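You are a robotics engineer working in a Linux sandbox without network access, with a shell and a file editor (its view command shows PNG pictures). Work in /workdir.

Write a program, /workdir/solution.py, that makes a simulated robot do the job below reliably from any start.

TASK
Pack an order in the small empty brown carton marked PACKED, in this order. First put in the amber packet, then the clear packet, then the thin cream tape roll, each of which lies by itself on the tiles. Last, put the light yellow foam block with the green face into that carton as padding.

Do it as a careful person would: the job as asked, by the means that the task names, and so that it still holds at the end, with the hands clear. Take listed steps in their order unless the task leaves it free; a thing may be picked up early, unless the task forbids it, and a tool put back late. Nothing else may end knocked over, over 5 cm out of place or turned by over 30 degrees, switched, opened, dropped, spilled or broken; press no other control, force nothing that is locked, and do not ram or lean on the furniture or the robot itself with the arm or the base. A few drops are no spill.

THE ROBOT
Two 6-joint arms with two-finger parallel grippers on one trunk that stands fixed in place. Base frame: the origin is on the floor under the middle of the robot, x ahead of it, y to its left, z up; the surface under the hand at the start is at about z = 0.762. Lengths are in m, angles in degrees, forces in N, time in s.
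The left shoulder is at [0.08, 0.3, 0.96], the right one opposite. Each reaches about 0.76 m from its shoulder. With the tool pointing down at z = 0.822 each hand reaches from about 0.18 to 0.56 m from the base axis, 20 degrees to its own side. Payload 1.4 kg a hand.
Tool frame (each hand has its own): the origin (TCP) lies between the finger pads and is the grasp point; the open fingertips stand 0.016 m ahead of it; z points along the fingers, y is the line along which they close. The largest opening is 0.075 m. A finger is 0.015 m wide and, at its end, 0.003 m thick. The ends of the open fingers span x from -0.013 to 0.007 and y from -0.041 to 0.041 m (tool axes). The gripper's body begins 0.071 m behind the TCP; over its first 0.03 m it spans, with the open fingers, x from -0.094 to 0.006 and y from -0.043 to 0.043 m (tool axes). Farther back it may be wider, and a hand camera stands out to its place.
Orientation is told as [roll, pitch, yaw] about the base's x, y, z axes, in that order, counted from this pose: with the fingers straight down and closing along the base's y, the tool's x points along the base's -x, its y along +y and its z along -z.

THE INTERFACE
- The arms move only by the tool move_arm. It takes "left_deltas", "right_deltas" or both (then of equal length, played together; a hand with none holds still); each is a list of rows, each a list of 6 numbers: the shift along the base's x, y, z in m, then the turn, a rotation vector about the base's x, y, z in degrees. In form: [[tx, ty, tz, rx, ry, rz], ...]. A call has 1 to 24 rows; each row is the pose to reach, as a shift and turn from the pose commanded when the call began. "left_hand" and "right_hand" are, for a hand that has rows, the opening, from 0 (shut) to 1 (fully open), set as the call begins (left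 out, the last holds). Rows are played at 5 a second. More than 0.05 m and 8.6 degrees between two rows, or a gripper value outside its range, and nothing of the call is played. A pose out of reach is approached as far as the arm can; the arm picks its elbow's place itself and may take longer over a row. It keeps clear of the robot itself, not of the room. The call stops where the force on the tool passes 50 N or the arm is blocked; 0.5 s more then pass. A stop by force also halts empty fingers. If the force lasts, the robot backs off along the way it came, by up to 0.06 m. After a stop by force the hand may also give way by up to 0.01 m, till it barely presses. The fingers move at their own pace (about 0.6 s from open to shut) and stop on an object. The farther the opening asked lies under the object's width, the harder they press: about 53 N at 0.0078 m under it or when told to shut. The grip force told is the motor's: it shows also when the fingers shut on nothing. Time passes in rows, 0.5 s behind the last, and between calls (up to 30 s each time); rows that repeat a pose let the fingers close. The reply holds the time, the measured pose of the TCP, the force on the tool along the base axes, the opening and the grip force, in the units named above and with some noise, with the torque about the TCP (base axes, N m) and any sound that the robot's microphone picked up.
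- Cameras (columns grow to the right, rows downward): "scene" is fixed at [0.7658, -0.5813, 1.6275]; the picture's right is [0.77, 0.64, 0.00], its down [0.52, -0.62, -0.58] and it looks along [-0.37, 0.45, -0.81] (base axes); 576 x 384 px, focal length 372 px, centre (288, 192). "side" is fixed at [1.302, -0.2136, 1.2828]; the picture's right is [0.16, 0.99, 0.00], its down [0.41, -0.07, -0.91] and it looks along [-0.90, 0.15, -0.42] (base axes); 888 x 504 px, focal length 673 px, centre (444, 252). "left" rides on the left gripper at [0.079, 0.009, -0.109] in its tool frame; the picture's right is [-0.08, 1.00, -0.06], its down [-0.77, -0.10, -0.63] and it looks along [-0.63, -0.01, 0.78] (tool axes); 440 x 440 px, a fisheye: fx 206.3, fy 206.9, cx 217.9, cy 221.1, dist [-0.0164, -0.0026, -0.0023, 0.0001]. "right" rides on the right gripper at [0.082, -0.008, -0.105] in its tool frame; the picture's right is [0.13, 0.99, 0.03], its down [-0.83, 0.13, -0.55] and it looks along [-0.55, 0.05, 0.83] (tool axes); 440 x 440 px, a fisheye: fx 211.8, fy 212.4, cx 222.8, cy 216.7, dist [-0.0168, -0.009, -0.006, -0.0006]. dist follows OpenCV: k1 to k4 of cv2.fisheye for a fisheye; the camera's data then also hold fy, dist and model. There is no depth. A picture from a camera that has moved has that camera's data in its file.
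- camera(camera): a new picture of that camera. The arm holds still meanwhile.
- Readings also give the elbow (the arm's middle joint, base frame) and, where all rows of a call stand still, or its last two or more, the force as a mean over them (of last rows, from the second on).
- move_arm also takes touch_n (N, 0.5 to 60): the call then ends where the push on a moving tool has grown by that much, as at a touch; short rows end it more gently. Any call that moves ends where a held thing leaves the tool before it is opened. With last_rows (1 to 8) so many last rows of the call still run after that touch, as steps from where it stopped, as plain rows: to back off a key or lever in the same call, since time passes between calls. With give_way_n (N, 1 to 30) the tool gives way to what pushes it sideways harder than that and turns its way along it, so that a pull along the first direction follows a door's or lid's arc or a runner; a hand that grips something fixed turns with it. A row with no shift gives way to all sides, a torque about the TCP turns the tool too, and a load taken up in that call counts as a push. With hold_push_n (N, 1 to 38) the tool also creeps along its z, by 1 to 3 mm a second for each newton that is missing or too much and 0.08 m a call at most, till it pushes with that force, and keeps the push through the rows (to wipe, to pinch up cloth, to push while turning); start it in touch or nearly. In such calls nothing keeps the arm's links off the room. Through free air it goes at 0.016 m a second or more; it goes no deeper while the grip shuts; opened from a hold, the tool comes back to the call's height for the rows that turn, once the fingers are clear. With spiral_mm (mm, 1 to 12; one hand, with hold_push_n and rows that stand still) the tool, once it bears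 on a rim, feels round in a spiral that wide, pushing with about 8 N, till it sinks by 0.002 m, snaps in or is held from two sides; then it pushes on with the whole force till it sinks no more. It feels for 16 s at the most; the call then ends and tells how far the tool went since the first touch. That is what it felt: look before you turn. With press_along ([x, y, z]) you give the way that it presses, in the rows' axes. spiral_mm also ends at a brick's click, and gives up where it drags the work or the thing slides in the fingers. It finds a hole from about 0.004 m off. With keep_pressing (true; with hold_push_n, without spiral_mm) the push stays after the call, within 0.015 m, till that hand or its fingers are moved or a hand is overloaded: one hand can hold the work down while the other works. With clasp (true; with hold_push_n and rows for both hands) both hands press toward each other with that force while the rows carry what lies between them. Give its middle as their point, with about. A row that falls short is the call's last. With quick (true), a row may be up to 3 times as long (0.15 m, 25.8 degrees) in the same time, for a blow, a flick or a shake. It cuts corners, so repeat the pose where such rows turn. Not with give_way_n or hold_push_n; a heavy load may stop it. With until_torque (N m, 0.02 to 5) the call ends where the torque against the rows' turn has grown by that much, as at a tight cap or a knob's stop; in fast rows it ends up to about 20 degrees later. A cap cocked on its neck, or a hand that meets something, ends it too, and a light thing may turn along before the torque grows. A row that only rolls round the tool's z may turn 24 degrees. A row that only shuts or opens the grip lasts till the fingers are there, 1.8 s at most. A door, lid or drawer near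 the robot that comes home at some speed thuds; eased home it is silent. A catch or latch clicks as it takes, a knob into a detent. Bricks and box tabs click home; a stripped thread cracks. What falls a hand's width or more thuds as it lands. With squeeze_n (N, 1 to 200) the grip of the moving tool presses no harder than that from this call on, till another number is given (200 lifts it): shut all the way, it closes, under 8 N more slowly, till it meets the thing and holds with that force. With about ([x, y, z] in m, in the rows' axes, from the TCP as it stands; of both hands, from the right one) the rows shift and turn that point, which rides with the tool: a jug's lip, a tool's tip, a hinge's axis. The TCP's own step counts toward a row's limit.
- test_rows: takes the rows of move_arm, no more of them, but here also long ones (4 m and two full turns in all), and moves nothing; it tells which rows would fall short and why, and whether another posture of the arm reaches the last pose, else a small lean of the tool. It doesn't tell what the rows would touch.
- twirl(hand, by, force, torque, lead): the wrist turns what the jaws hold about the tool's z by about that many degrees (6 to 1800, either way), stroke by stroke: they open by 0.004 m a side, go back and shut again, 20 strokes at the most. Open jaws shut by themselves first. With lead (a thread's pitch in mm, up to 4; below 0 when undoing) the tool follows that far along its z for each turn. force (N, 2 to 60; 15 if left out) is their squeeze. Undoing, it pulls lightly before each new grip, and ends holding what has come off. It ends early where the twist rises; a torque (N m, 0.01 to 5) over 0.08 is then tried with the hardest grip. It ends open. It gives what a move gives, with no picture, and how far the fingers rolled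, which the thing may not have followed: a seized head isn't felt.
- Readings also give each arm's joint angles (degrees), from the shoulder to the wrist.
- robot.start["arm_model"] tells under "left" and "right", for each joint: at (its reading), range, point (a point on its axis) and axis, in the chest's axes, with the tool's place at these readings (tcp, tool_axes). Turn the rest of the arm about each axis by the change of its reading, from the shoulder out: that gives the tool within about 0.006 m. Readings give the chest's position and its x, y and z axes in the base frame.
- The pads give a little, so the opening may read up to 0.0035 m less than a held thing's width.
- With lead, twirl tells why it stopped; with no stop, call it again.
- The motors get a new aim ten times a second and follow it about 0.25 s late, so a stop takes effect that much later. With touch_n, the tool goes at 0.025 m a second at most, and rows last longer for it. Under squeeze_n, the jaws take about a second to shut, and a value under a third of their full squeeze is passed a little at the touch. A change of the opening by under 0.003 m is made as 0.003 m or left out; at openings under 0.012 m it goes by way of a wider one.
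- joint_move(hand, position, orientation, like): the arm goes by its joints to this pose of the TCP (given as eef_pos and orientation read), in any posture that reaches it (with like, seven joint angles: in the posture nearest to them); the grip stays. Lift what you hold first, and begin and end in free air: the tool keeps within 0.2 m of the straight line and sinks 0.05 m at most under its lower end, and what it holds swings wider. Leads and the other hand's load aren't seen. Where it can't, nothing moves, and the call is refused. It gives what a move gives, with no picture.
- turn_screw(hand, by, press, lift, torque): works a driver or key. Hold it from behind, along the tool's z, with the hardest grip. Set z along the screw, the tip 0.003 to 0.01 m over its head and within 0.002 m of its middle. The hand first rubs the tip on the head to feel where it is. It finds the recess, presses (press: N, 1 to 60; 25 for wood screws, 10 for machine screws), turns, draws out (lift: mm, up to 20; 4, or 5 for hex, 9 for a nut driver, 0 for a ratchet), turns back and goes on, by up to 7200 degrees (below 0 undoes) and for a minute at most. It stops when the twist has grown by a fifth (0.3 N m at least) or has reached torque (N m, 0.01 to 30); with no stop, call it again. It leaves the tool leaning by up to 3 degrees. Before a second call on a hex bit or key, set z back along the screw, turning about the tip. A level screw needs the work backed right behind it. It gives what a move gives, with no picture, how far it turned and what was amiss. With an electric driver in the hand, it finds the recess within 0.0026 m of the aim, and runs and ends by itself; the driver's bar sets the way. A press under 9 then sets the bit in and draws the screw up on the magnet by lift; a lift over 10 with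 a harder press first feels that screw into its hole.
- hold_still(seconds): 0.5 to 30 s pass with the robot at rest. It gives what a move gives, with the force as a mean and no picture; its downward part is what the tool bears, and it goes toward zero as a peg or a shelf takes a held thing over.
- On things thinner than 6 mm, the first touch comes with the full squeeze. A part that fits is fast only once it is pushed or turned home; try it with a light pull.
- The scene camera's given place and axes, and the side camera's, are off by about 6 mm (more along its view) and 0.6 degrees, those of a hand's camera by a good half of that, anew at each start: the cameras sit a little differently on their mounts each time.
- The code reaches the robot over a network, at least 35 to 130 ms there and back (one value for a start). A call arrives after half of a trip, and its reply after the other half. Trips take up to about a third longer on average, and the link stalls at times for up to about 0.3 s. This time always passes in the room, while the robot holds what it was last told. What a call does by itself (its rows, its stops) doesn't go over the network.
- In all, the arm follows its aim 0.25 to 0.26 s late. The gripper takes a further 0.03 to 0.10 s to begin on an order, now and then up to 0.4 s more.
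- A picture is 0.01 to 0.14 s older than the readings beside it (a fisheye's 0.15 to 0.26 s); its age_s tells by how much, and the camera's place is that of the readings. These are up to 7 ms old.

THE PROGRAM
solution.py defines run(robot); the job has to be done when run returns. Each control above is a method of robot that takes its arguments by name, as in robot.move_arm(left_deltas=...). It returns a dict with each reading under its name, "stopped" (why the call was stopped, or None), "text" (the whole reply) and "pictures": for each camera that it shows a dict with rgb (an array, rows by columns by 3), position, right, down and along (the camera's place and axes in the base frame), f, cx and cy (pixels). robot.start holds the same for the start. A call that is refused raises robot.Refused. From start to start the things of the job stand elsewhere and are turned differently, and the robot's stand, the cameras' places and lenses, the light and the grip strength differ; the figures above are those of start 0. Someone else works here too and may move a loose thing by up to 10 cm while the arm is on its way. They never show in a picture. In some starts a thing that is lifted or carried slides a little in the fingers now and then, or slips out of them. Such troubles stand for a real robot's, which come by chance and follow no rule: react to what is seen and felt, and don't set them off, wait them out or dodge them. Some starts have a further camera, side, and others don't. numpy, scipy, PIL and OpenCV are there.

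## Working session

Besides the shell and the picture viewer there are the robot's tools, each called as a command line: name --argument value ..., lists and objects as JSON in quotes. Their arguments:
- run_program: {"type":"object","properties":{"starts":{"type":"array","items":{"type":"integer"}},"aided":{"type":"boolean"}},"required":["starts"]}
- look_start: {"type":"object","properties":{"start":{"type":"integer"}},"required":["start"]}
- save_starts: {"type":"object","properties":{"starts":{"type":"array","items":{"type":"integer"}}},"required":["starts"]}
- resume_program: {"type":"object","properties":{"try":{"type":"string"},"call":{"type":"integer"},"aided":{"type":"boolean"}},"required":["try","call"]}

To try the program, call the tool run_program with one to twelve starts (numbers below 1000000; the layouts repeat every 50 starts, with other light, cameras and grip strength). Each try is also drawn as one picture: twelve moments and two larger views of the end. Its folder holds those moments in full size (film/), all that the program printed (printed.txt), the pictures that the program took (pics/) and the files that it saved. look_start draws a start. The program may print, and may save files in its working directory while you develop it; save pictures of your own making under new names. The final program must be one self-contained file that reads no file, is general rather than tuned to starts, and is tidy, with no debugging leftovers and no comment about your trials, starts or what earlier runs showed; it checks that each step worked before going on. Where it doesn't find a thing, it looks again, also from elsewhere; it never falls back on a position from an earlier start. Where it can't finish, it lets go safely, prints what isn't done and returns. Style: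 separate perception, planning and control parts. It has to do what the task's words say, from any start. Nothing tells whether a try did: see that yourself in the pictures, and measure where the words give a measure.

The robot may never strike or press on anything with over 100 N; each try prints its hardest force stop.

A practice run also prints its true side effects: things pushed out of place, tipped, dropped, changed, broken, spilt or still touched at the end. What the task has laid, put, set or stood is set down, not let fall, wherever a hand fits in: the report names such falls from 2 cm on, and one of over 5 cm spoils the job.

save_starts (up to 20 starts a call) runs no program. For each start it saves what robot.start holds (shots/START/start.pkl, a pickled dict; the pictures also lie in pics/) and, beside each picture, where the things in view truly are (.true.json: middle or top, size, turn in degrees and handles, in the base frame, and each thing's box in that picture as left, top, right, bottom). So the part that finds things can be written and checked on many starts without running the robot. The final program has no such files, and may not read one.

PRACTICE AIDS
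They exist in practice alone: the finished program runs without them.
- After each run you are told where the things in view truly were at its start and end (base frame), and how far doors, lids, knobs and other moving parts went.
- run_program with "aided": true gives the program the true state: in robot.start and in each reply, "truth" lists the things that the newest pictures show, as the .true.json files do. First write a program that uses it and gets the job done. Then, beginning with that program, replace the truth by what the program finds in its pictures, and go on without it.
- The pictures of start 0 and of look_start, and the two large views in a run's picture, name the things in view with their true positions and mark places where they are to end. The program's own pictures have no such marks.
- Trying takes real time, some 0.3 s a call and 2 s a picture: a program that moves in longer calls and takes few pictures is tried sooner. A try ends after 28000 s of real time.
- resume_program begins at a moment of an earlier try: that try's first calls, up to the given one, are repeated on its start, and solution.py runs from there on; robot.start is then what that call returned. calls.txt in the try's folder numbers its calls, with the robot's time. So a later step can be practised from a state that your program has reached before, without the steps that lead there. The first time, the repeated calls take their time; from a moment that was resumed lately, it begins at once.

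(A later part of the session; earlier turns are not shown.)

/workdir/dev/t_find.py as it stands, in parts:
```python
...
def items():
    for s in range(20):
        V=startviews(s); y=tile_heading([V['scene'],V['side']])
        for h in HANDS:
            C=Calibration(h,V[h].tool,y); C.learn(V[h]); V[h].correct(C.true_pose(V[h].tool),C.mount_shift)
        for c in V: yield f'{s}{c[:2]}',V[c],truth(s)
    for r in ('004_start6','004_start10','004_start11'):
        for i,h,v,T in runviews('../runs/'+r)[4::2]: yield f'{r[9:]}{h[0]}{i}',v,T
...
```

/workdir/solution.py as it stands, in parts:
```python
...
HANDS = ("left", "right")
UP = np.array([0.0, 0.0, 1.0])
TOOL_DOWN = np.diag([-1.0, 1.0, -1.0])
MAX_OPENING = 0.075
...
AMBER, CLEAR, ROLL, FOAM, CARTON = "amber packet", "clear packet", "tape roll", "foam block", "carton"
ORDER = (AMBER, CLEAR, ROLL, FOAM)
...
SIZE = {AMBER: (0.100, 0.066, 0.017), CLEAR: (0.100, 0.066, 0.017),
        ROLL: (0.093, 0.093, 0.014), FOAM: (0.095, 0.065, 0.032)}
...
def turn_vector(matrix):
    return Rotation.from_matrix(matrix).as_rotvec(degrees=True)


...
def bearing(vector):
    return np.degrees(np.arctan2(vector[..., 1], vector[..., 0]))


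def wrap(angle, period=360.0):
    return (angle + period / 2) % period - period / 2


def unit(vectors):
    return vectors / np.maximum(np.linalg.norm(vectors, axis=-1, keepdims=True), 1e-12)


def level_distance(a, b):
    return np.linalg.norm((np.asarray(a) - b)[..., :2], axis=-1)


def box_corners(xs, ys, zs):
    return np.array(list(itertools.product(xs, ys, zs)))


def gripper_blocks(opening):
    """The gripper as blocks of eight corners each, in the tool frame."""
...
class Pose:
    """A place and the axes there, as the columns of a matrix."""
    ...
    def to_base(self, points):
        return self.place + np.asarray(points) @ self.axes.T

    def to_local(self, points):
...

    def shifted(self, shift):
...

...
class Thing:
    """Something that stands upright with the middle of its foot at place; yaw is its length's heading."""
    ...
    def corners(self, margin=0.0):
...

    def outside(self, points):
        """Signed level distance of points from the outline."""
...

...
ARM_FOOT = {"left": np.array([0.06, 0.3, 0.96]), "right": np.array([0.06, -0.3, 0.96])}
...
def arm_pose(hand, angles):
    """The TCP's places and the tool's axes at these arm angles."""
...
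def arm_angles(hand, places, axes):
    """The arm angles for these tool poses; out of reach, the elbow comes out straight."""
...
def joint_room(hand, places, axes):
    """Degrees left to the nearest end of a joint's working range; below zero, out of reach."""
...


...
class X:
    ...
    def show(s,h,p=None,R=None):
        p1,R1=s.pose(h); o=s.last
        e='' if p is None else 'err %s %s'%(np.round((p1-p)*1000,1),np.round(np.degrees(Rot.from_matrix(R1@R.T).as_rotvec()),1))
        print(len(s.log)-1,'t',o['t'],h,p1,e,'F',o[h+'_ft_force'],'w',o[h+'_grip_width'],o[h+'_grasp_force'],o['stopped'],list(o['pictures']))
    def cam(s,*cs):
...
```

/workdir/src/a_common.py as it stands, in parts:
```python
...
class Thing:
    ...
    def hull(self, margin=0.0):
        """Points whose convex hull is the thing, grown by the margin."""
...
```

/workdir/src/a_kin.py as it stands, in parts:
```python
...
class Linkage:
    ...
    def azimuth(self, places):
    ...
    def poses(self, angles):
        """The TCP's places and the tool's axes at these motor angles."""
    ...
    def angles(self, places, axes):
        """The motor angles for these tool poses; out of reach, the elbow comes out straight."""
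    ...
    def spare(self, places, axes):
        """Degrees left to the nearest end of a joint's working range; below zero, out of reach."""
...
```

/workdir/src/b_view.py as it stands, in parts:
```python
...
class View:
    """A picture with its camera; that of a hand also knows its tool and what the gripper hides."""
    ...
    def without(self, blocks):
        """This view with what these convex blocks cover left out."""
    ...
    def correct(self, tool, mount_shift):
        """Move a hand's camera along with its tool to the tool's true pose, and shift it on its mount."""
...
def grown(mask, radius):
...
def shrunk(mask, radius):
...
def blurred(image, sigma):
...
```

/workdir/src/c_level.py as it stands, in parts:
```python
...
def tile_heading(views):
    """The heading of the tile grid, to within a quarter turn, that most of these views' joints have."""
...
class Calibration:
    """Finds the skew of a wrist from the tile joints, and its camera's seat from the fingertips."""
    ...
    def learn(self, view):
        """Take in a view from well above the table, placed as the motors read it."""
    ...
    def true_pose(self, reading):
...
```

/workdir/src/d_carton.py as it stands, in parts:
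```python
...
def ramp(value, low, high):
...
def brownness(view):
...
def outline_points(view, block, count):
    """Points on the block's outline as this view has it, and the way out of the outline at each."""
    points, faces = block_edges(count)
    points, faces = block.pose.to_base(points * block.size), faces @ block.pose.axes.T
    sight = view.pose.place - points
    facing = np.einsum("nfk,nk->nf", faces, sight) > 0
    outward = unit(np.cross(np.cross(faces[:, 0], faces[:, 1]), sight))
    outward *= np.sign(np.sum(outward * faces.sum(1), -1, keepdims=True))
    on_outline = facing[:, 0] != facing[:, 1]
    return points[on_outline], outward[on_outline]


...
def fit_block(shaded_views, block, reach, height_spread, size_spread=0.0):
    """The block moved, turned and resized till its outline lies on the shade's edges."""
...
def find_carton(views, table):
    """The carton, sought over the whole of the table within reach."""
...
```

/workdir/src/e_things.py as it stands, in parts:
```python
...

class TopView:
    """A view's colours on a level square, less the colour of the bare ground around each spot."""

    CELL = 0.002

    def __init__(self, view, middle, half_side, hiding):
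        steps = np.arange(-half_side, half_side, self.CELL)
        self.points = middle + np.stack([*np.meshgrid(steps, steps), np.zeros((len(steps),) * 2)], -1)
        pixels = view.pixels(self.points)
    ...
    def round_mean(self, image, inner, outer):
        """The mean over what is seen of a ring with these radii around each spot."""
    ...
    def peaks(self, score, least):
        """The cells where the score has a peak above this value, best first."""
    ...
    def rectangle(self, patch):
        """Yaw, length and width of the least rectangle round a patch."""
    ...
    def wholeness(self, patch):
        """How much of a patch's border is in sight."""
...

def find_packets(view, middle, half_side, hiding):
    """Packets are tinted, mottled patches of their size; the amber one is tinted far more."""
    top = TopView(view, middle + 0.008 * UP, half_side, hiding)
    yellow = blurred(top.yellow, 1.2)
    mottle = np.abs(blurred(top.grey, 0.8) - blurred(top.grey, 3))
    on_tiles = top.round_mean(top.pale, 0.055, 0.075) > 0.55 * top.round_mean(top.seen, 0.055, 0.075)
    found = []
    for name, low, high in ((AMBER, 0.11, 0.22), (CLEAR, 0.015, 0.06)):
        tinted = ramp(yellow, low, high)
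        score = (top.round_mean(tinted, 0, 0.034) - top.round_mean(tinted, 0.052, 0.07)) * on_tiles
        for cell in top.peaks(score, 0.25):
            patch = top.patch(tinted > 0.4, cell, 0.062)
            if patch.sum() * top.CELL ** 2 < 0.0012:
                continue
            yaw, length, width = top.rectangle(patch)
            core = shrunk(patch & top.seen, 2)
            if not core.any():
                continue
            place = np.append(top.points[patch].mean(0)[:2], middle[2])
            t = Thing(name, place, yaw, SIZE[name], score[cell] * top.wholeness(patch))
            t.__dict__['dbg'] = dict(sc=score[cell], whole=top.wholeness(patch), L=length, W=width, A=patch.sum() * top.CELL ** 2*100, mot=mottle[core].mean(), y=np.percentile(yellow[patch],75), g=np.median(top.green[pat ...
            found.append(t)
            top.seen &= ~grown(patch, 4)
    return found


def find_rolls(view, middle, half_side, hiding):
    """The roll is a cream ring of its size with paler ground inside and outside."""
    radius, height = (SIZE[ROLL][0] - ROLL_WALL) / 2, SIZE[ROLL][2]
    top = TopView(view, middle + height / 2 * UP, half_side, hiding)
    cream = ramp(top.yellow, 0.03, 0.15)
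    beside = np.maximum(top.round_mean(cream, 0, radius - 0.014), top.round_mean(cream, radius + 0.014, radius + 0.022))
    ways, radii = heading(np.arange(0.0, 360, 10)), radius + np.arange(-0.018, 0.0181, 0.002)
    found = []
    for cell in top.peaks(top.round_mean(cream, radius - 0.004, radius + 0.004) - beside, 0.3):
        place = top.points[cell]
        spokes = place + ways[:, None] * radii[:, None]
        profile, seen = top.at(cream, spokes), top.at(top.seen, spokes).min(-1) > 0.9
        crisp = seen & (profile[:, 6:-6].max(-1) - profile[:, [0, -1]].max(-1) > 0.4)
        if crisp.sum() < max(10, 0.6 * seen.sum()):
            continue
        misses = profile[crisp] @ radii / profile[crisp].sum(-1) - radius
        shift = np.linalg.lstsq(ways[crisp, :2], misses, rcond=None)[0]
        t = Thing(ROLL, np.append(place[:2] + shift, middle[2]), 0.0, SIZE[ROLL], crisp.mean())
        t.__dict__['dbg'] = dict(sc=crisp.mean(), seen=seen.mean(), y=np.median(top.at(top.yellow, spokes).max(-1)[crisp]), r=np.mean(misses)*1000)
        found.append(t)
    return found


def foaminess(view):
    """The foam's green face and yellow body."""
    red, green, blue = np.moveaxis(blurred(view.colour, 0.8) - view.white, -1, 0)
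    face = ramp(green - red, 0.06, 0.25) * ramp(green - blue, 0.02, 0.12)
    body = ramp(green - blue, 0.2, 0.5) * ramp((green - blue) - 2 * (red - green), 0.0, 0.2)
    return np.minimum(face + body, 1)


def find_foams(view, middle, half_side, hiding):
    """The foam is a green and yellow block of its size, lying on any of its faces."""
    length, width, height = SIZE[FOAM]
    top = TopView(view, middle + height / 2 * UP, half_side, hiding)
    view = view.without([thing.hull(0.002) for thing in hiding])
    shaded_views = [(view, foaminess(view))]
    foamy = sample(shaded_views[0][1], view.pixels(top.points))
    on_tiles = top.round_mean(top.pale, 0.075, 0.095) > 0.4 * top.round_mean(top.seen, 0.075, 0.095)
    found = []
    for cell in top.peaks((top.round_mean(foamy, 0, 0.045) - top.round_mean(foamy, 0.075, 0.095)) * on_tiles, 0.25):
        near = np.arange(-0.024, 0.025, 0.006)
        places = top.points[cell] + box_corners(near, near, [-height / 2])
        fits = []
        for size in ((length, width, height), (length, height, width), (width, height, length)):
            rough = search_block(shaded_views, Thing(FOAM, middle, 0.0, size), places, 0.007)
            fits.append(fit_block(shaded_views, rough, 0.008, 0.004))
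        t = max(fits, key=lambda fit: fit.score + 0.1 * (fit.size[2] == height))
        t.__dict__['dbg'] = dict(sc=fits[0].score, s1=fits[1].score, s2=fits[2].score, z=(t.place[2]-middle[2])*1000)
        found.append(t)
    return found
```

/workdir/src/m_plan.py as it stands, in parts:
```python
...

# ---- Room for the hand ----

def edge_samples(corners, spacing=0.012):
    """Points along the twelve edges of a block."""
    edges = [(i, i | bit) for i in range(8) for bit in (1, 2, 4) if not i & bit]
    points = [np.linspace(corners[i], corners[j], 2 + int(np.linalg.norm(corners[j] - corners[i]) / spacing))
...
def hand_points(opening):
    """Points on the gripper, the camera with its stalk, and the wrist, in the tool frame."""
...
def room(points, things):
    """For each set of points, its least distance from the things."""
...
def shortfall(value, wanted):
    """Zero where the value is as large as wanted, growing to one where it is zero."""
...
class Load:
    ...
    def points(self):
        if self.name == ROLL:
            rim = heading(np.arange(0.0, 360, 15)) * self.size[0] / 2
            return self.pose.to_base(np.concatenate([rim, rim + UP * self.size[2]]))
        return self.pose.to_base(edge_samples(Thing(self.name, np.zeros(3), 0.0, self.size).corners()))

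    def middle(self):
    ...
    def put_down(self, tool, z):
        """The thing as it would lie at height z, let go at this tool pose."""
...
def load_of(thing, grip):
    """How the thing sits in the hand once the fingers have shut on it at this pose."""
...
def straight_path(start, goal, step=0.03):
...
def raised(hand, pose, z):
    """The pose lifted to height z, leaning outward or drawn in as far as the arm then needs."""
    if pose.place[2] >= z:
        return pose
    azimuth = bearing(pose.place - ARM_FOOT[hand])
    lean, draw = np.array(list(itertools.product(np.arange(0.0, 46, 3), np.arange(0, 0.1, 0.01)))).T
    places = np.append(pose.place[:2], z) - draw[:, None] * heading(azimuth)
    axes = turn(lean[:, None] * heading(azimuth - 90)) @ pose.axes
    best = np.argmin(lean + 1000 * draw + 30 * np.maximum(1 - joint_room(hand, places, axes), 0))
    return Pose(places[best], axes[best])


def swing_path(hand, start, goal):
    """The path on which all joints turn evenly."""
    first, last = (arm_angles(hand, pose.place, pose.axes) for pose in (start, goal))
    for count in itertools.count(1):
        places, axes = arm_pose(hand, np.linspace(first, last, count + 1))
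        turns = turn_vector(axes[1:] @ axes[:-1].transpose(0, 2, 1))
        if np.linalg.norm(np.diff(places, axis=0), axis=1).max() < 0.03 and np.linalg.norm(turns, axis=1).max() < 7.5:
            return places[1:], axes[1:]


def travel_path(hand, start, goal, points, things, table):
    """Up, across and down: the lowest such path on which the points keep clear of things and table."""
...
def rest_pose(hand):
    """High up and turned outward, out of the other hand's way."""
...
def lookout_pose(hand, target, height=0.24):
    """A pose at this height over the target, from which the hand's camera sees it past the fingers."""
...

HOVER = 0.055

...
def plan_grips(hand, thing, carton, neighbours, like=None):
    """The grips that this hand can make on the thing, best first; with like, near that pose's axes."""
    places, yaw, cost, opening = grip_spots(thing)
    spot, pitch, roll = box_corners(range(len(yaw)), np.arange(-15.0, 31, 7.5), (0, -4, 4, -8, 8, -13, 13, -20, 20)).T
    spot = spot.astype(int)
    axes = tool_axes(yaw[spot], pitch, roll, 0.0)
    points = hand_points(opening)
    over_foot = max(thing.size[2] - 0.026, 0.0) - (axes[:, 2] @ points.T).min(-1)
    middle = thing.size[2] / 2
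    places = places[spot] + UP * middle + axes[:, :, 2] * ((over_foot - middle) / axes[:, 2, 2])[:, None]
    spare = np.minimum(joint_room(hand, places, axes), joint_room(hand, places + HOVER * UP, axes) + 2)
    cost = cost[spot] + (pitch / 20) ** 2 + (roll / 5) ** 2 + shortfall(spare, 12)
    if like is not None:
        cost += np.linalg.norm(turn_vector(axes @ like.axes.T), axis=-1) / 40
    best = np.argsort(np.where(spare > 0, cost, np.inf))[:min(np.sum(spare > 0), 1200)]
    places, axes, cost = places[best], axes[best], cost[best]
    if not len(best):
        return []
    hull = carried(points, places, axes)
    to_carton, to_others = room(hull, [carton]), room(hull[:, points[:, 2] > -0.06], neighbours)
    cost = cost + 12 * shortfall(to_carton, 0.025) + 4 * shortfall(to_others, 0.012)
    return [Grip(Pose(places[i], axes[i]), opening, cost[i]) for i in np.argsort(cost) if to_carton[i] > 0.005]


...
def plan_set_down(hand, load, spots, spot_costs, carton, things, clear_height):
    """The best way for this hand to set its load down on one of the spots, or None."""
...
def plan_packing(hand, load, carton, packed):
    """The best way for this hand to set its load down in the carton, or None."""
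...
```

View /workdir/dev/m.png

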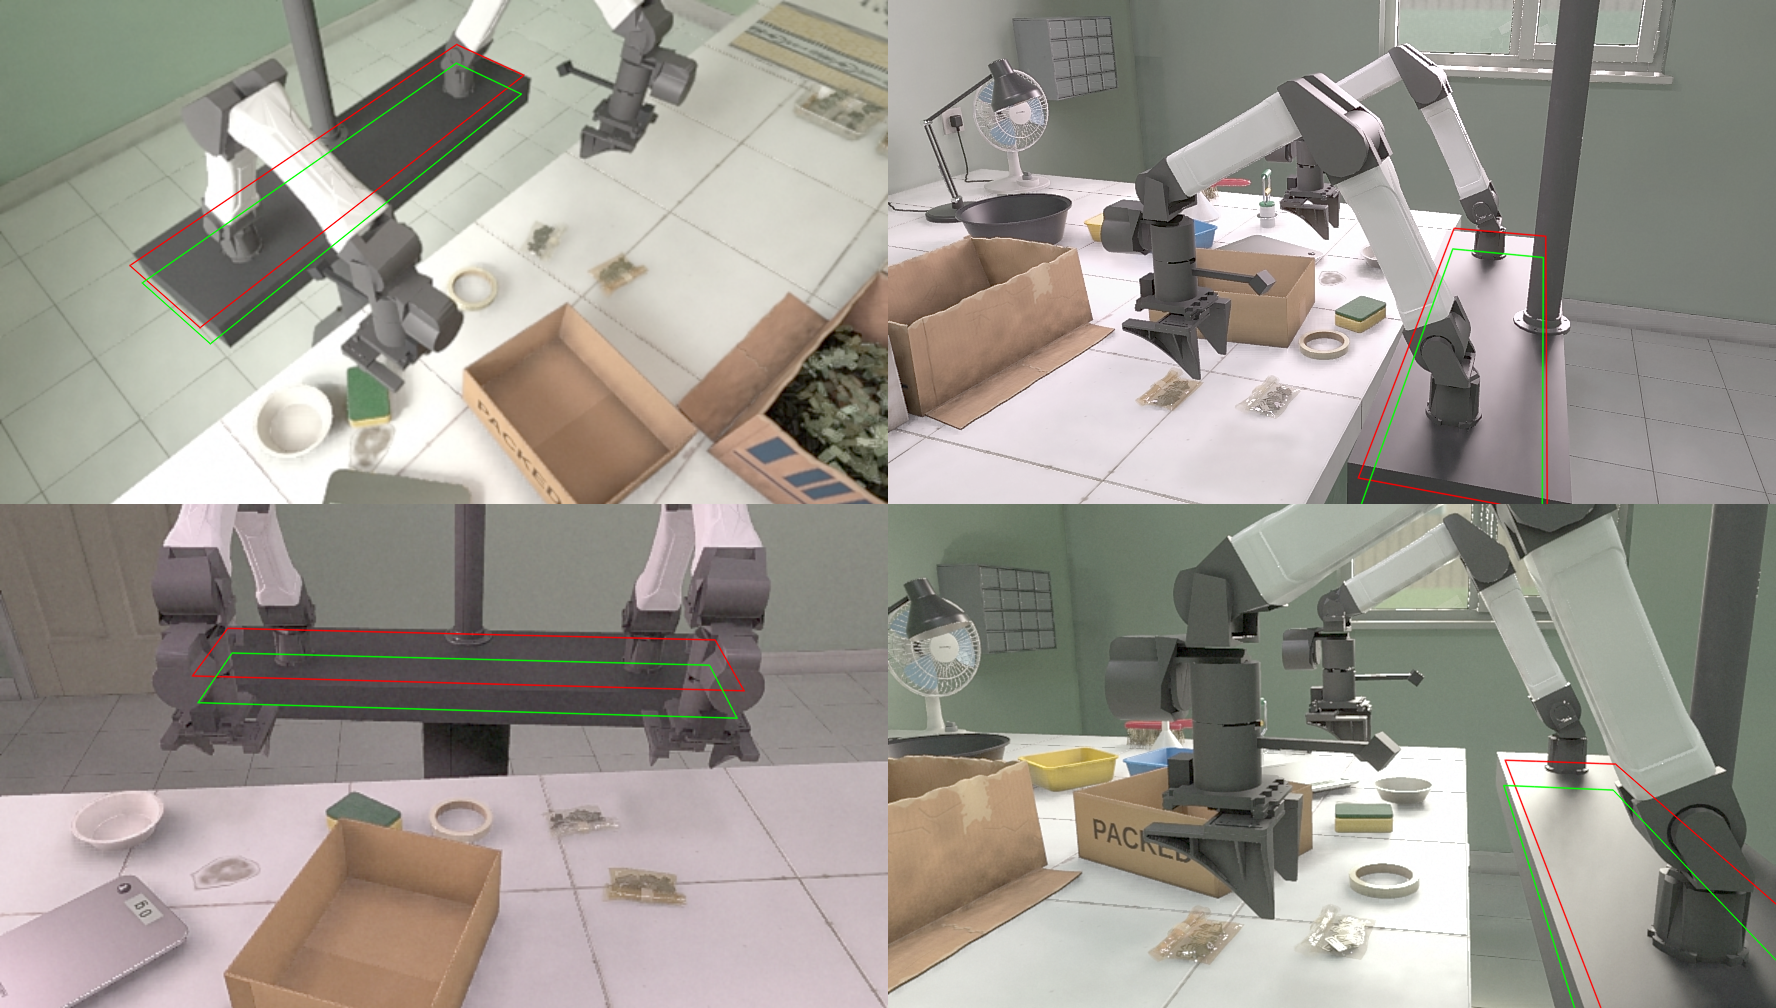

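```bash
cd /workdir && python3 - <<'E'
import re
s=open('src/m_plan.py').read()
s=re.sub(r'bearing\(([a-z_.]+) - ARM_FOOT\[hand\]\)',r'arm.azimuth(\1)',s)
s=s.replace('ARM_FOOT[hand]','arm.foot').replace('joint_room(hand, ','arm.spare(').replace('arm_angles(hand, ','arm.angles(').replace('arm_pose(hand, ','arm.poses(')
s=re.sub(r'\(hand([,)])',r'(arm\1',s).replace('.corners()','.hull()').replace('this hand','this arm')
s=s.replace('''# ---- Room for the hand ----
''','''# ---- Room for the hand ----

BASE_PLATE = Thing("base plate", np.array([0.04, 0.0, 0.80]), 0.0, (0.24, 0.88, 0.07))

''')
s=s.replace("over_foot = max(thing.size[2] - 0.026, 0.0)","over_foot = max(thing.size[2] - 0.04, 0.0)")
s=s.replace("room(hull, [carton]), room","room(hull, [carton, BASE_PLATE]), room").replace("HOVER = 0.055","HOVER = 0.06")
s=s.rstrip()+'''


def plan_hand_over(arm, other_arm, load, carton, things, ground):
    """The best way to set the load down, somewhere among the ground points, for the other arm to take."""
    low, high = ground.min(0), ground.max(0)
    spots = box_corners(np.arange(low[0], high[0], 0.02), np.arange(low[1], high[1], 0.02), [carton.place[2]])
    outline = cv2.convexHull(np.float32(1000 * ground[:, :2]))
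    spots = spots[[cv2.pointPolygonTest(outline, tuple(1000 * spot[:2]), True) > 15 for spot in spots]]
    reach = np.maximum(level_distance(spots, arm.foot), level_distance(spots, other_arm.foot))
    costs = (30 * shortfall(room(spots[:, None], things), 0.075) + 20 * shortfall(carton.outside(spots), 0.13)
             + (np.maximum(reach - 0.50, 0) / 0.06) ** 2)
    best = np.argsort(costs)[:25]
    if not len(best):
        return None
    return plan_set_down(arm, load, spots[best], costs[best], carton, things, spots[0, 2] + HOVER)


# ---- Which arm takes a thing, and how ----

HAND_OVER_COST = 7.0


def plan_transfer(arm, thing, carton, neighbours, packed):
    """The cost of the best grip and set-down in the carton, that grip, and whether the arm can do both."""
    grips = plan_grips(arm, thing, carton, neighbours)
    best = (grips[0].cost + HAND_OVER_COST, grips[0], False) if grips else (np.inf, None, False)
    tried = []
    for grip in grips:
        if grip.cost > best[0] or len(tried) == 6:
            break
        load = load_of(thing, grip.pose)
        seat = (round(load.pose.axes[0, 2] * 8), np.sign(load.pose.place[1]))
        if seat not in tried:
            tried.append(seat)
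            set_down = plan_packing(arm, load, carton, packed)
            if set_down and grip.cost + set_down.cost < best[0]:
                best = grip.cost + set_down.cost, grip, True
    return best


'''
open('src/m_plan.py','w').write(s)

s=open('src/e_things.py').read()
old=s[s.index("def find_packets"):s.index("def find_rolls")]
s=s.replace(old,'''def within(value, low, high, slack):
    """One from low to high, falling to zero over the slack on either side."""
    return ramp(min(value - low, high - value), -slack, 0)


def packet_likeness(top, patch, name):
    """How well a patch's size, tint, mottle and bare surroundings go with this packet."""
    core, border = shrunk(patch & top.seen, 2), grown(patch, 9) & ~grown(patch, 3) & top.seen
    if min(core.sum(), border.sum()) < 150:
        return 0.0
    _, length, width = top.rectangle(patch)
    tint = np.percentile(top.yellow[patch], 75)
    mottle = np.abs(blurred(top.grey, 0.8) - blurred(top.grey, 3))[core].mean()
    bare = (top.pale & (top.yellow < tint / 3))[border].mean()
    packet_likeness.dbg = dict(L=length, W=width, y=tint, h=np.median(top.green[patch]) / tint, mot=mottle, d=top.grey[patch].mean(), bare=bare, A=patch.sum() * .04)
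    return np.prod([within(length, 0.075, 0.115, 0.025), within(width, 0.036, 0.078, 0.016),
                    within(tint, 0.20, 0.45, 0.05) if name == AMBER else within(tint, 0.07, 0.155, 0.035),
                    within(np.median(top.green[patch]) / max(tint, 0.01), -0.5, 0.05, 0.25),
                    within(mottle, 0.04, 0.14, 0.025), within(top.grey[patch].mean(), -0.75, -0.2, 0.25),
                    ramp(bare, 0.35, 0.7)])


def find_packets(view, middle, half_side, hiding):
    """Packets are tinted, mottled patches of their size; the amber one is tinted far more."""
    top = TopView(view, middle + 0.008 * UP, half_side, hiding)
    found = []
    for name, low, high in ((AMBER, 0.11, 0.22), (CLEAR, 0.015, 0.06)):
        tinted = ramp(blurred(top.yellow, 1.2), low, high)
        score = top.round_mean(tinted, 0, 0.034) - top.round_mean(tinted, 0.052, 0.07)
        for cell in top.peaks(score, 0.25):
            patch = top.patch(tinted > 0.4, cell, 0.062)
            likeness = packet_likeness(top, patch, name)
            if likeness > 0.1:
                place = np.append(top.points[patch].mean(0)[:2], middle[2])
                found.append(Thing(name, place, top.rectangle(patch)[0], SIZE[name], likeness * top.wholeness(patch)))
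                found[-1].__dict__['dbg'] = packet_likeness.dbg
                top.seen &= ~grown(patch, 4)
    return found


''')
s=s.replace("[:6]]","[:12]]")
old=s[s.index("    face = ramp(green - red"):s.index("def find_foams")]
s=s.replace(old,'''    face = ramp(2 * green - red - blue, 0.1, 0.4)
    body = ramp(green - blue, 0.12, 0.4) * ramp((green - blue) - 1.5 * (red - green), 0.0, 0.1)
    return np.maximum(face, body)


''')
s+='''def find_things(view, middle, half_side, carton):
    """The best sighting of each thing that this view shows on the table around the middle."""
    hiding, best = [carton], {}
    for finder in (find_rolls, find_foams, find_packets):
        for thing in sorted(finder(view, middle, half_side, hiding), key=lambda thing: -thing.score):
            if thing.score > LEAST_SCORE[thing.name] and thing.name not in best:
                best[thing.name] = thing
                hiding.append(thing)
    return best


'''
s=s.replace('class TopView:','LEAST_SCORE = {AMBER: 0.35, CLEAR: 0.35, ROLL: 0.3, FOAM: 0.6}\n\n\nclass TopView:')
open('src/e_things.py','w').write(s)
s=open('src/d_carton.py').read()
s=s.replace('''    outward = unit(np.cross(np.cross(faces[:, 0], faces[:, 1]), sight))
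    outward *= np.sign(np.sum(outward * faces.sum(1), -1, keepdims=True))
    on_outline = facing[:, 0] != facing[:, 1]
    return points[on_outline], outward[on_outline]''','''    outward = np.cross(np.cross(faces[:, 0], faces[:, 1]), unit(sight))
    outward *= np.sign(np.sum(outward * faces.sum(1), -1, keepdims=True))
    on_outline = (facing[:, 0] != facing[:, 1]) & (np.linalg.norm(outward, axis=-1) > 0.5)
    return points[on_outline], unit(outward[on_outline])''')
open('src/d_carton.py','w').write(s)
E
cat > src/r_control.py <<'E'
# ======================================================================================
# Control
# ======================================================================================

SQUEEZE = {AMBER: 10.0, CLEAR: 10.0, ROLL: 14.0, FOAM: 8.0}
LEAST_WIDTH = {AMBER: 0.0015, CLEAR: 0.0015, ROLL: 0.003, FOAM: 0.008}


class Setback(Exception):
    """A step didn't come out as planned."""


class Rig:
    """The robot and its newest readings."""

    def __init__(self, robot):
        self.robot, self.readings = robot, robot.start

    def move(self, **arguments):
        """Play a move and tell why it was stopped, if it was."""
        try:
            self.readings = self.robot.move_arm(**arguments)
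        except self.robot.Refused as refusal:
            raise Setback(f"a move was refused: {refusal}") from refusal
        return self.readings["stopped"]

    def picture(self, camera):
        return self.robot.camera(camera=camera)["pictures"][camera]


def rows_through(start, places, axes):
    """Rows of one call through as many of these poses as it has room for, and how many those are."""
    rows, count = [np.zeros(6)], 0
    for row in np.hstack([places - start.place, turn_vector(axes @ start.axes.T)]):
        step = row - rows[-1]
        parts = 1 + int(max(np.linalg.norm(step[:3]) / 0.045, np.linalg.norm(step[3:]) / 8.4))
        if count and len(rows) + parts > 22:
            break
        rows += list(np.linspace(rows[-1], row, parts + 1)[1:])
        count += 1
    return rows[1:], count


class Arm:
    """One arm with its gripper and camera. All poses are true ones, as far as the calibration knows."""

    def __init__(self, rig, hand, grid_heading):
        self.rig, self.hand = rig, hand
        self.load = None
        self.calibration = Calibration(hand, self.reading, grid_heading)
        self.calibration.learn(View(rig.readings["pictures"][hand], self.reading, self.opening))

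    @property
    def reading(self):
        readings = self.rig.readings
        axes = Rotation.from_euler("xyz", readings[f"{self.hand}_orientation"], degrees=True).as_matrix()
        return Pose(np.array(readings[f"{self.hand}_eef_pos"], float), axes @ TOOL_DOWN)

    @property
    def pose(self):
        return self.calibration.true_pose(self.reading)

    @property
    def linkage(self):
        return self.calibration.linkage

    @property
    def opening(self):
        return self.rig.readings[f"{self.hand}_grip_width"]

    def points(self):
        """Points on the hand and its load, in the tool frame."""
        points = hand_points(self.opening)
        return np.concatenate([points, self.load.points()]) if self.load else points

    def blocks(self):
        """Convex blocks that cover the whole arm."""
        pose, cube = self.pose, box_corners(*[(-0.035, 0.035)] * 3)
        spine = self.linkage.spine(pose)
        links = [np.concatenate([one + cube, other + cube]) for one, other in zip(spine[:-2], spine[1:])]
        return links + [pose.to_base(block) for block in gripper_blocks(self.opening)]

    def look(self, learn=False):
        view = View(self.rig.picture(self.hand), self.reading, self.opening)
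        if learn:
            self.calibration.learn(view)
        view.correct(self.pose, self.calibration.mount_shift)
        return view

    def _play(self, rows, opening=None, **options):
        if opening is not None:
            options[f"{self.hand}_hand"] = min(opening / MAX_OPENING, 1.0)
        stopped = self.rig.move(**{f"{self.hand}_deltas": np.array(rows).tolist()}, **options)
        if self.load and self.opening < LEAST_WIDTH[self.load.name]:
            name, self.load = self.load.name, None
            raise Setback(f"the {name} slipped out of the fingers")
        return stopped

    def follow(self, places, axes, **options):
        """Go along a path; where a stop leaves the arm free and its load held, go on from there."""
        places, axes = self.calibration.readings(places, axes)
        stops = 0
        while len(places):
            rows, count = rows_through(self.reading, places, axes)
            stopped = self._play(rows + rows[-1:], **options)
            if stopped:
                stops += 1
                if stops > 3 or "left the tool" not in stopped:
                    raise Setback(f"the {self.hand} arm was stopped: {stopped}")
                count = min(np.linalg.norm(places[:count] - self.reading.place, axis=-1).argmin() + 1, count - 1)
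            places, axes = places[count:], axes[count:]

    def go(self, goal, step=0.02, **options):
        self.follow(*straight_path(self.pose, goal, step), **options)

    def travel(self, goal, obstacles, table, **options):
        self.follow(*travel_path(self.linkage, self.pose, goal, self.points(), obstacles, table), **options)

    def settle(self, goal, tolerance):
        """Make up for what the soft joints have left the hand beside the goal."""
        for _ in range(3):
            if level_distance(self.pose.place, goal.place) < tolerance:
                break
            self.go(goal)

    def lower(self, goal, way, beyond):
        """Creep along the way to the goal, and that far beyond it, till something bears the hand.

        Tells how far short of the goal that was.
        """
        step, lag = 0.006, 0.0
        left = (goal.place - self.pose.place) @ way
        for _ in range(16):
            if lag > 0.005 or left < 0.001 - beyond:
                break
            stride = min(step, left + beyond)
            aside = goal.place - self.pose.place - left * way
            self._shift(stride * way + 0.5 * aside * (lag < 0.002), rows=2)
            before, left = left, (goal.place - self.pose.place) @ way
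            lag = lag + stride - (before - left) if before - left < 0.6 * stride else 0.0
            trace(f"   lower left {left * 1000:.1f} lag {lag * 1000:.1f} F {self.rig.readings[self.hand + '_ft_force']}")
        if lag:
            self._shift(-lag * way, rows=1)
        return left

    def _shift(self, shift, rows):
        self._play(np.linspace(0, np.append(shift, np.zeros(3)), rows + 1)[1:])

    def grip(self, load):
        self._play(np.zeros((1, 6)), opening=0.0, squeeze_n=SQUEEZE[load.name])
        self._play(np.zeros((2, 6)))
        if self.opening < LEAST_WIDTH[load.name]:
            raise Setback(f"the fingers missed the {load.name}")
        self.load = load

    def let_go(self, opening):
        self.load = None
        self._play(np.zeros((1, 6)), opening=opening, squeeze_n=200)


E
cat > src/s_job.py <<'E'
# ======================================================================================
# The job
# ======================================================================================

TABLE_HEIGHT = 0.762
ATTEMPTS = 8


class Job:
    """Knows where things were last seen, and takes the steps of the packing one by one."""

    def __init__(self, robot):
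        self.rig = Rig(robot)
        pictures = {camera: picture for camera, picture in robot.start["pictures"].items() if camera not in HANDS}
        self.room_cameras = list(pictures)
        grid_heading = tile_heading([View(picture) for picture in pictures.values()])
        self.arms = [Arm(self.rig, hand, grid_heading) for hand in HANDS]
        self.table = TABLE_HEIGHT
        self.carton = find_carton([self.room_view(picture) for picture in pictures.values()], self.table)
        self.things = {}
        self.packed = []
        self.ground = []

    # ---- Looking ----

    def room_view(self, picture):
        return View(picture).without([block for arm in self.arms for block in arm.blocks()])

    def on_table(self, place):
        return np.append(place[:2], self.table)

    def survey(self):
        """With both arms out of the way, find the carton and the things with the room's cameras."""
        for arm in self.arms:
            self.park(arm)
        views = [self.room_view(self.rig.picture(camera)) for camera in self.room_cameras]
        self.move_carton(find_carton(views, self.table))
        sightings = [thing for view in views
                     for thing in find_things(view, self.on_table([0.5, 0.0]), 0.48, self.carton).values()]
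        self.things.update({thing.name: thing for thing in sorted(sightings, key=lambda thing: thing.score)})
        trace("survey", self.carton, *self.things.values())

    def move_carton(self, carton):
        """Take in a new sighting of the carton; what lies in it goes along."""
        old = self.carton
        self.carton = replace(carton, yaw=old.yaw + wrap(carton.yaw - old.yaw, 180))
        self.packed = [replace(thing, place=self.carton.pose.to_base(old.pose.to_local(thing.place)),
                               yaw=thing.yaw + self.carton.yaw - old.yaw) for thing in self.packed]

    def sight_carton(self, view, size_spread=0.0):
        """Fit the carton to a hand's view, so that it is known as that arm measures. True if it shows well."""
        carton = fit_block([(view, brownness(view))], self.carton, 0.03, 0.008, size_spread)
        trace("  carton fit", carton)
        if carton.score > 0.6:
            self.move_carton(carton)
        return carton.score > 0.6

    def look_at_carton(self, arm, size_spread=0.0):
        for _ in range(3):
            self.travel(arm, lookout_pose(arm.linkage, self.on_table(self.carton.place)))
            view = arm.look(learn=True)
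            if self.sight_carton(view, size_spread):
                return view
            views = [self.room_view(self.rig.picture(camera)) for camera in self.room_cameras]
            self.move_carton(find_carton(views + [view], self.table))
        raise Setback("the carton isn't to be seen")

    def look_at(self, arm, place):
        """The things around this place, as seen from well above it."""
        self.travel(arm, lookout_pose(arm.linkage, self.on_table(place), 0.20), opening=MAX_OPENING)
        view = arm.look(learn=True)
        self.sight_carton(view)
        found = find_things(view, self.on_table(place), 0.22, self.carton)
        trace("look_at", *found.values())
        self.things.update({name: thing for name, thing in found.items() if thing.score > 0.7})
        return found

    def locate(self, name):
        """The thing as it lies on the table now: sought where it last was, then everywhere."""
        def places():
            if name in self.things:
                yield self.things[name].place
            self.things.pop(name, None)
            self.survey()
            if name in self.things:
                yield self.things[name].place
            yield from box_corners((0.38, 0.6), (0.3, 0.1, -0.1, -0.3), [self.table])[[0, 4, 5, 1, 2, 6, 7, 3]]

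        for place in places():
            arm = min(self.arms, key=lambda arm: level_distance(place, arm.linkage.foot))
            found = self.look_at(arm, place)
            if name in found:
                self.things[name] = found[name]
                return arm
        raise Setback(f"the {name} isn't to be seen")

    # ---- Moving ----

    def others(self, name):
        return [thing for thing in self.things.values() if thing.name != name]

    def park(self, arm):
        rest = rest_pose(arm.linkage)
        if np.linalg.norm(arm.pose.place - rest.place) > 0.05:
            arm.travel(rest, [self.carton, BASE_PLATE], self.table)

    def travel(self, arm, goal, **options):
        """Take the arm to the goal, with the other one out of its way."""
        for other in self.arms:
            if other is not arm:
                self.park(other)
        arm.travel(goal, [self.carton, BASE_PLATE], self.table, **options)

    # ---- The steps ----

    def choose_arm(self, name):
        plans = [(*plan_transfer(arm.linkage, self.things[name], self.carton, self.others(name), self.packed), arm)
                 for arm in self.arms]
        trace("choose", [(round(p[0], 1), p[2]) for p in plans])
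        _, grip, direct, arm = min(plans, key=lambda plan: plan[0])
        if grip is None:
            raise Setback(f"neither hand can take the {name}")
        return arm, grip, direct

    def aim(self, arm, name, grip):
        """Hover over the thing till the hand's camera shows it right under the fingers."""
        self.travel(arm, grip.pose.shifted(HOVER * UP), opening=grip.opening)
        for _ in range(5):
            thing = find_things(arm.look(), self.things[name].place, 0.16, self.carton).get(name)
            if thing is None:
                raise Setback(f"the {name} is no longer under the hand")
            self.things[name] = thing
            grips = plan_grips(arm.linkage, thing, self.carton, self.others(name), like=grip.pose)
            if not grips:
                raise Setback(f"the {name} is out of the {arm.hand} hand's reach")
            grip = grips[0]
            miss = level_distance(grip.pose.place, arm.pose.place)
            skew = np.linalg.norm(turn_vector(grip.pose.axes @ arm.pose.axes.T))
            trace("aim", thing, f"miss {miss * 1000:.1f} skew {skew:.1f} cost {grip.cost:.1f}")
            if miss < 0.012 and skew < 12:
                return grip
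            hover = grip.pose.shifted(HOVER * UP)
            if miss > 0.04 or skew > 30:
                self.travel(arm, hover)
            else:
                arm.go(hover)
        raise Setback(f"the hand didn't come to rest over the {name}")

    def pick(self, arm, name, grip):
        grip = self.aim(arm, name, grip)
        thing = self.things[name]
        above = grip.pose.shifted((min(thing.size[2], 0.04) + 0.012) * UP)
        arm.go(above, 0.01)
        arm.settle(above, 0.002)
        snap(arm, "above")
        short = arm.lower(grip.pose, -UP, 0.025 if thing.size[2] < 0.04 else 0.0)
        trace(f"touch short {short * 1000:.1f} aside {(arm.pose.place - grip.pose.place) @ grip.pose.axes * 1000}")
        snap(arm, "down")
        if short > 0.022:
            raise Setback(f"the fingers met something over the {name}")
        arm.grip(load_of(thing, grip.pose))
        trace(f"gripped {arm.opening}")
        arm.go(grip.pose.shifted(0.04 * UP), 0.01)
        snap(arm, "lifted")

    def set_down(self, arm, plan):
        load, way = arm.load, unit(plan.pose.place - plan.entry.place)
        trace(f"set_down cost {plan.cost:.1f} lean {np.degrees(np.arccos(-plan.pose.axes[2, 2])):.0f} gap {room(plan.pose.to_base(hand_points(load.release))[None], [self.carton])[0] * 1000:.0f}")
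        arm.go(plan.entry)
        arm.settle(plan.entry, 0.005)
        places, axes = straight_path(plan.entry, plan.pose, 0.012)
        arm.follow(places[:-1], axes[:-1])
        short = arm.lower(plan.pose, way, 0.008)
        trace(f"placed short {short * 1000:.1f}")
        snap(arm, "placed")
        thing = load.put_down(arm.pose, plan.rest)
        arm.let_go(load.release)
        arm.go(plan.entry, 0.012)
        snap(arm, "left")
        return thing

    def put_in_carton(self, arm):
        def plan():
            set_down = plan_packing(arm.linkage, arm.load, self.carton, self.packed)
            if set_down is None:
                raise Setback(f"the {arm.hand} hand doesn't reach into the carton")
            return set_down

        self.travel(arm, plan().entry)
        if not self.sight_carton(arm.look()):
            self.look_at_carton(arm)
        set_down = plan()
        if np.linalg.norm(set_down.entry.place - arm.pose.place) > 0.01:
            self.travel(arm, set_down.entry)
        thing = self.set_down(arm, set_down)
        del self.things[thing.name]
        self.packed.append(thing)
        arm.let_go(MAX_OPENING)
        self.look_at_carton(arm)

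    def hand_over(self, arm):
        other = next(other for other in self.arms if other is not arm)
        plan = plan_hand_over(arm.linkage, other.linkage, arm.load, self.carton, self.others(arm.load.name),
                              np.concatenate(self.ground))
        if plan is None:
            raise Setback(f"there is no room to set the {arm.load.name} down")
        self.travel(arm, plan.entry)
        thing = self.set_down(arm, plan)
        self.things[thing.name] = thing

    def pack(self, name):
        for _ in range(ATTEMPTS):
            try:
                looker = self.locate(name)
                self.ground += [thing.hull() for thing in self.things.values()]
                arm, grip, direct = self.choose_arm(name)
                if arm is not looker:
                    self.look_at(arm, self.things[name].place)
                self.pick(arm, name, grip)
                if direct:
                    self.put_in_carton(arm)
                    return True
                self.hand_over(arm)
            except Setback as setback:
                print(f"Trying again: {setback}.")
                for arm in self.arms:
                    if arm.load:
                        return False
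                    arm.let_go(0.04)
        return False

    def run(self):
        self.survey()
        for arm in self.arms:
            arm.look(learn=True)
        self.look_at_carton(min(self.arms, key=lambda arm: level_distance(self.carton.place, arm.linkage.foot)), 0.02)
        self.table = (self.table + self.carton.place[2]) / 2
        self.ground.append(self.carton.hull())
        for name in ORDER:
            trace("=====", name)
            if not self.pack(name):
                print("Not done:", name)
                break
        for arm in self.arms:
            self.park(arm)


def run(robot):
    Job(robot).run()
E
cat > dev/z_debug.py <<'E'


# ---- development harness ----
import pickle as _pickle, builtins as _b, time as _time, traceback as _tb
np.set_printoptions(precision=1, suppress=True, linewidth=200)
_LOG, _TRUTH, _VIEWS = [], {}, []
_TN = {AMBER: 'amber tab packet', CLEAR: 'clear tab packet', ROLL: 'spare tape roll', FOAM: 'sponge', CARTON: 'dispatch carton'}
def _tyaw(t):
    if 'yaw' in t: return t['yaw']
    c = np.array(t['corners']); a = c[1]-c[0]+c[2]-c[3]; b = c[2]-c[1]+c[3]-c[0]
    return bearing(b if np.hypot(*b[:2]) > np.hypot(*a[:2]) else a)
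def _fmt(a):
    if not isinstance(a, Thing): return a
    s = '<%s %.3f %.3f %.3f y%.0f s%.2f' % (a.name[:5], *a.place, a.yaw, a.score)
    t = _TRUTH.get(_TN.get(a.name))
    if t: s += ' err %.0f %.0f y%.0f' % (*(1000*(a.place[:2]-t['centre'][:2])), 0 if a.name == ROLL else wrap(a.yaw-_tyaw(t), 180))
    return s + '>'
def trace(*a):
    t = next((o['t'] for _, _, o in _LOG[::-1] if 't' in o), 0)
    with open('out.txt', 'a') as f: _b.print('[%d %.0f]' % (len(_LOG)-1, t), *map(_fmt, a), file=f)
def print(*a):
    trace('PRINT', *a); _b.print(*a)
def snap(arm, tag):
    if _SNAP: trace('snap', tag); arm.look(); _LOG[-1][1]['tag'] = tag
class _Spy:
    def __init__(s, robot):
        s._r = robot; s.Refused = robot.Refused; s.start = s._note('start', {}, robot.start)
    def _note(s, name, k, o):
        _LOG.append((name, k, o))
        for t in o.get('truth') or []: _TRUTH[t['name']] = t
        if o.get('stopped'): trace('STOP', o['stopped'][:150])
        for l in o.get('text', '').splitlines():
            if name != 'start' and ('sound' in l or 'short' in l or 'reach' in l): trace('TEXT', l[:200])
        return {a: b for a, b in o.items() if a != 'truth'}
    def __getattr__(s, name):
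        def call(**k):
            o = getattr(s._r, name)(**k)
            k['stack'] = [f.name for f in _tb.extract_stack()[-8:-1]]
            return s._note(name, k, o)
        return call
_run = run
def run(robot):
    t0 = _time.process_time()
    try: _run(_Spy(robot))
    except BaseException: trace(_tb.format_exc()); raise
    finally:
        trace('cpu %.0f' % (_time.process_time()-t0))
        for _, _, o in _LOG:
            for p in o.get('pictures', {}).values(): p['rgb'] = np.asarray(p['rgb'], np.uint8)
        _pickle.dump(_LOG, open('log.pkl', 'wb'))
E
cat > dev/build.sh <<'E'
#!/bin/sh
cd /workdir
cat src/[a-y]_*.py dev/z_debug.py > solution.py
echo "_SNAP = ${1:-True}" >> solution.py
python3 -c "import ast;ast.parse(open('solution.py').read())"
E
chmod +x dev/build.sh; dev/build.sh; df -h /workdir | tail -1; python3 - <<'E'
import pickle,sys,os
os.chdir('/tmp'); sys.path.insert(0,'/workdir'); sys.dont_write_bytecode=True
import solution as S, numpy as np
class R:
    class Refused(Exception): pass
    start=pickle.load(open('/workdir/shots/0/start.pkl','rb'))
    def __init__(s): s.o=dict(s.start)
    def camera(s,camera): return {'pictures':{camera:s.start['pictures'][camera]}}
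    def move_arm(s,**k):
        s.o=dict(s.o)
        for h in S.HANDS:
            if h+'_deltas' in k:
                r=np.array(k[h+'_deltas'][-1]); s.o[h+'_eef_pos']=s.o[h+'_eef_pos']+r[:3]
                s.o[h+'_orientation']=(S.Rotation.from_rotvec(r[3:],degrees=True)*S.Rotation.from_euler('xyz',s.o[h+'_orientation'],degrees=True)).as_euler('xyz',degrees=True)
        return s.o
j=S.Job(S._Spy(R())); j.survey()
for n in j.things: print(j.choose_arm(n)[0].hand)
print(open('out.txt').read()); os.remove('out.txt')
E
```

```text
/dev/vda        252G  1.7G   80G   3% /
right
right
left
right
[4 0] survey <carto 0.678 -0.175 0.762 y166 s0.96> <tape  0.398 -0.059 0.762 y0 s1.00> <foam  0.395 -0.340 0.760 y150 s0.70> <amber 0.580 0.143 0.762 y73 s1.00> <clear 0.428 0.124 0.762 y104 s1.00>
[4 0] choose [(np.float64(7.0), False), (np.float64(2.1), True)]
[4 0] choose [(inf, False), (np.float64(2.4), True)]
[4 0] choose [(np.float64(8.8), False), (inf, False)]
[4 0] choose [(np.float64(7.0), False), (np.float64(3.2), True)]
```

run_program --starts '[0,2,3]' --aided true

```text
start 0: the program ran to its end; ended at 478 s after 295 calls; force stops 0; side effects: none; picture: runs/006_start0/film.png
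truly, at the start (base frame, m): amber tab packet middle [0.573, 0.142, 0.771], turned -108.0 degrees; dispatch carton middle [0.666, -0.176, 0.812], turned -15.0 degrees; clear tab packet middle [0.42, 0.12, 0.771], turned -78.0 degrees; spare tape roll middle [0.387, -0.063, 0.769], turned -75.0 degrees; sponge middle [0.394, -0.341, 0.779]; white counting dish middle [0.339, -0.451, 0.779], turned -46.0 degrees; kitchen scale middle [0.567, -0.475, 0.771], turned -58.0 degrees; kitchen scale tare button middle [0.525, -0.564, 0.78], slid to -0.0 (shut 0.0, open 0.002)
truly, at the end (base frame, m): amber tab packet middle [0.612, -0.166, 0.772]; dispatch carton middle [0.666, -0.186, 0.812], turned -14.0 degrees; clear tab packet middle [0.613, -0.173, 0.783]; spare tape roll middle [0.613, -0.193, 0.788], turned -85.0 degrees; sponge middle [0.606, -0.199, 0.81], turned -8.0 degrees; white counting dish middle [0.339, -0.451, 0.779], turned -46.0 degrees; kitchen scale tare button middle [0.525, -0.564, 0.78], slid to -0.0 (shut 0.0, open 0.002); kitchen scale middle [0.567, -0.475, 0.771], turned -58.0 degrees
truly, parts that move: kitchen scale tare button slides from 0 (shut) to 2 (open) mm: -0 at the start, -0 to -0 on the way, -0 at the end; carton flap turns from 0 (shut) to 80 (open) degrees: -0.1 at the start, -0.1 to -0.1 on the way, -0.1 at the end; right goods cupboard door turns from 0 (shut) to 100 (open) degrees: 0 at the start, 0 to 0 on the way, 0 at the end; top right drawer slides from 0 (shut) to 380 (open) mm: 0 at the start, 0 to 0 on the way, 0 at the end
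Trying again: the fingers met something over the clear packet.

start 2: the program ran to its end; ended at 377 s after 223 calls; force stops 0; side effects: none; picture: runs/006_start2/film.png
truly, at the start (base frame, m): amber tab packet middle [0.518, 0.248, 0.764], turned -96.0 degrees; dispatch carton middle [0.672, -0.076, 0.805], turned -15.0 degrees; clear tab packet middle [0.381, 0.173, 0.764], turned -74.0 degrees; spare tape roll middle [0.388, 0.005, 0.762], turned -84.0 degrees; sponge middle [0.409, -0.133, 0.771]; white counting dish middle [0.435, -0.48, 0.772], turned -77.0 degrees; kitchen scale tare button middle [0.573, -0.416, 0.775], slid to -0.0 (shut 0.0, open 0.002); kitchen scale middle [0.67, -0.433, 0.765], turned -132.0 degrees; carton flap middle [0.796, 0.283, 0.757], turned to -0.1 degrees (shut 0.0, open 80.0)
truly, at the end (base frame, m): amber tab packet middle [0.643, -0.072, 0.766]; dispatch carton middle [0.673, -0.077, 0.805], turned -15.0 degrees; clear tab packet middle [0.626, -0.049, 0.771]; spare tape roll middle [0.609, -0.075, 0.779], turned -74.0 degrees; sponge middle [0.621, -0.06, 0.809], turned -5.0 degrees; white counting dish middle [0.435, -0.48, 0.772], turned -77.0 degrees; kitchen scale tare button middle [0.573, -0.416, 0.775], slid to -0.0 (shut 0.0, open 0.002); kitchen scale middle [0.67, -0.433, 0.765], turned -132.0 degrees
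truly, parts that move: kitchen scale tare button slides from 0 (shut) to 2 (open) mm: -0 at the start, -0 to -0 on the way, -0 at the end; carton flap turns from 0 (shut) to 80 (open) degrees: -0.1 at the start, -0.1 to -0.1 on the way, -0.1 at the end; right goods cupboard door turns from 0 (shut) to 100 (open) degrees: 0 at the start, 0 to 0 on the way, 0 at the end
Trying again: the fingers met something over the clear packet.
Trying again: the fingers missed the clear packet.
Trying again: the fingers met something over the clear packet.

start 3: the program ran to its end; ended at 367 s after 215 calls; force stops 0; side effects: none; picture: runs/006_start3/film.png
truly, at the start (base frame, m): amber tab packet middle [0.491, 0.107, 0.767], turned -109.0 degrees; dispatch carton middle [0.557, -0.173, 0.808], turned 85.0 degrees; clear tab packet middle [0.341, 0.084, 0.767], turned -80.0 degrees; spare tape roll middle [0.325, -0.092, 0.765], turned -103.0 degrees; sponge middle [0.335, -0.374, 0.774]; kitchen scale middle [0.526, -0.489, 0.767], turned -65.0 degrees; kitchen scale tare button middle [0.475, -0.576, 0.776], slid to -0.0 (shut 0.0, open 0.002); white counting dish middle [0.241, -0.538, 0.774], turned -146.0 degrees; carton flap middle [0.769, 0.114, 0.76], turned to -0.1 degrees (shut 0.0, open 80.0)
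truly, at the end (base frame, m): amber tab packet middle [0.599, -0.11, 0.768]; dispatch carton middle [0.555, -0.172, 0.808], turned 85.0 degrees; clear tab packet middle [0.526, -0.169, 0.768]; spare tape roll middle [0.59, -0.165, 0.776], turned -132.0 degrees; sponge middle [0.553, -0.174, 0.798], turned -99.0 degrees; white counting dish middle [0.241, -0.538, 0.774], turned -146.0 degrees; kitchen scale tare button middle [0.475, -0.576, 0.776], slid to -0.0 (shut 0.0, open 0.002); kitchen scale middle [0.526, -0.489, 0.767], turned -65.0 degrees
truly, parts that move: kitchen scale tare button slides from 0 (shut) to 2 (open) mm: -0 at the start, -0 to -0 on the way, -0 at the end; carton flap turns from 0 (shut) to 80 (open) degrees: -0.1 at the start, -0.1 to -0.1 on the way, -0.1 at the end; right goods cupboard door turns from 0 (shut) to 100 (open) degrees: 0 at the start, 0 to 0 on the way, 0 at the end; top right drawer slides from 0 (shut) to 380 (open) mm: 0 at the start, 0 to 0 on the way, 0 at the end
Trying again: the fingers missed the amber packet.
Trying again: the fingers met something over the amber packet.
```

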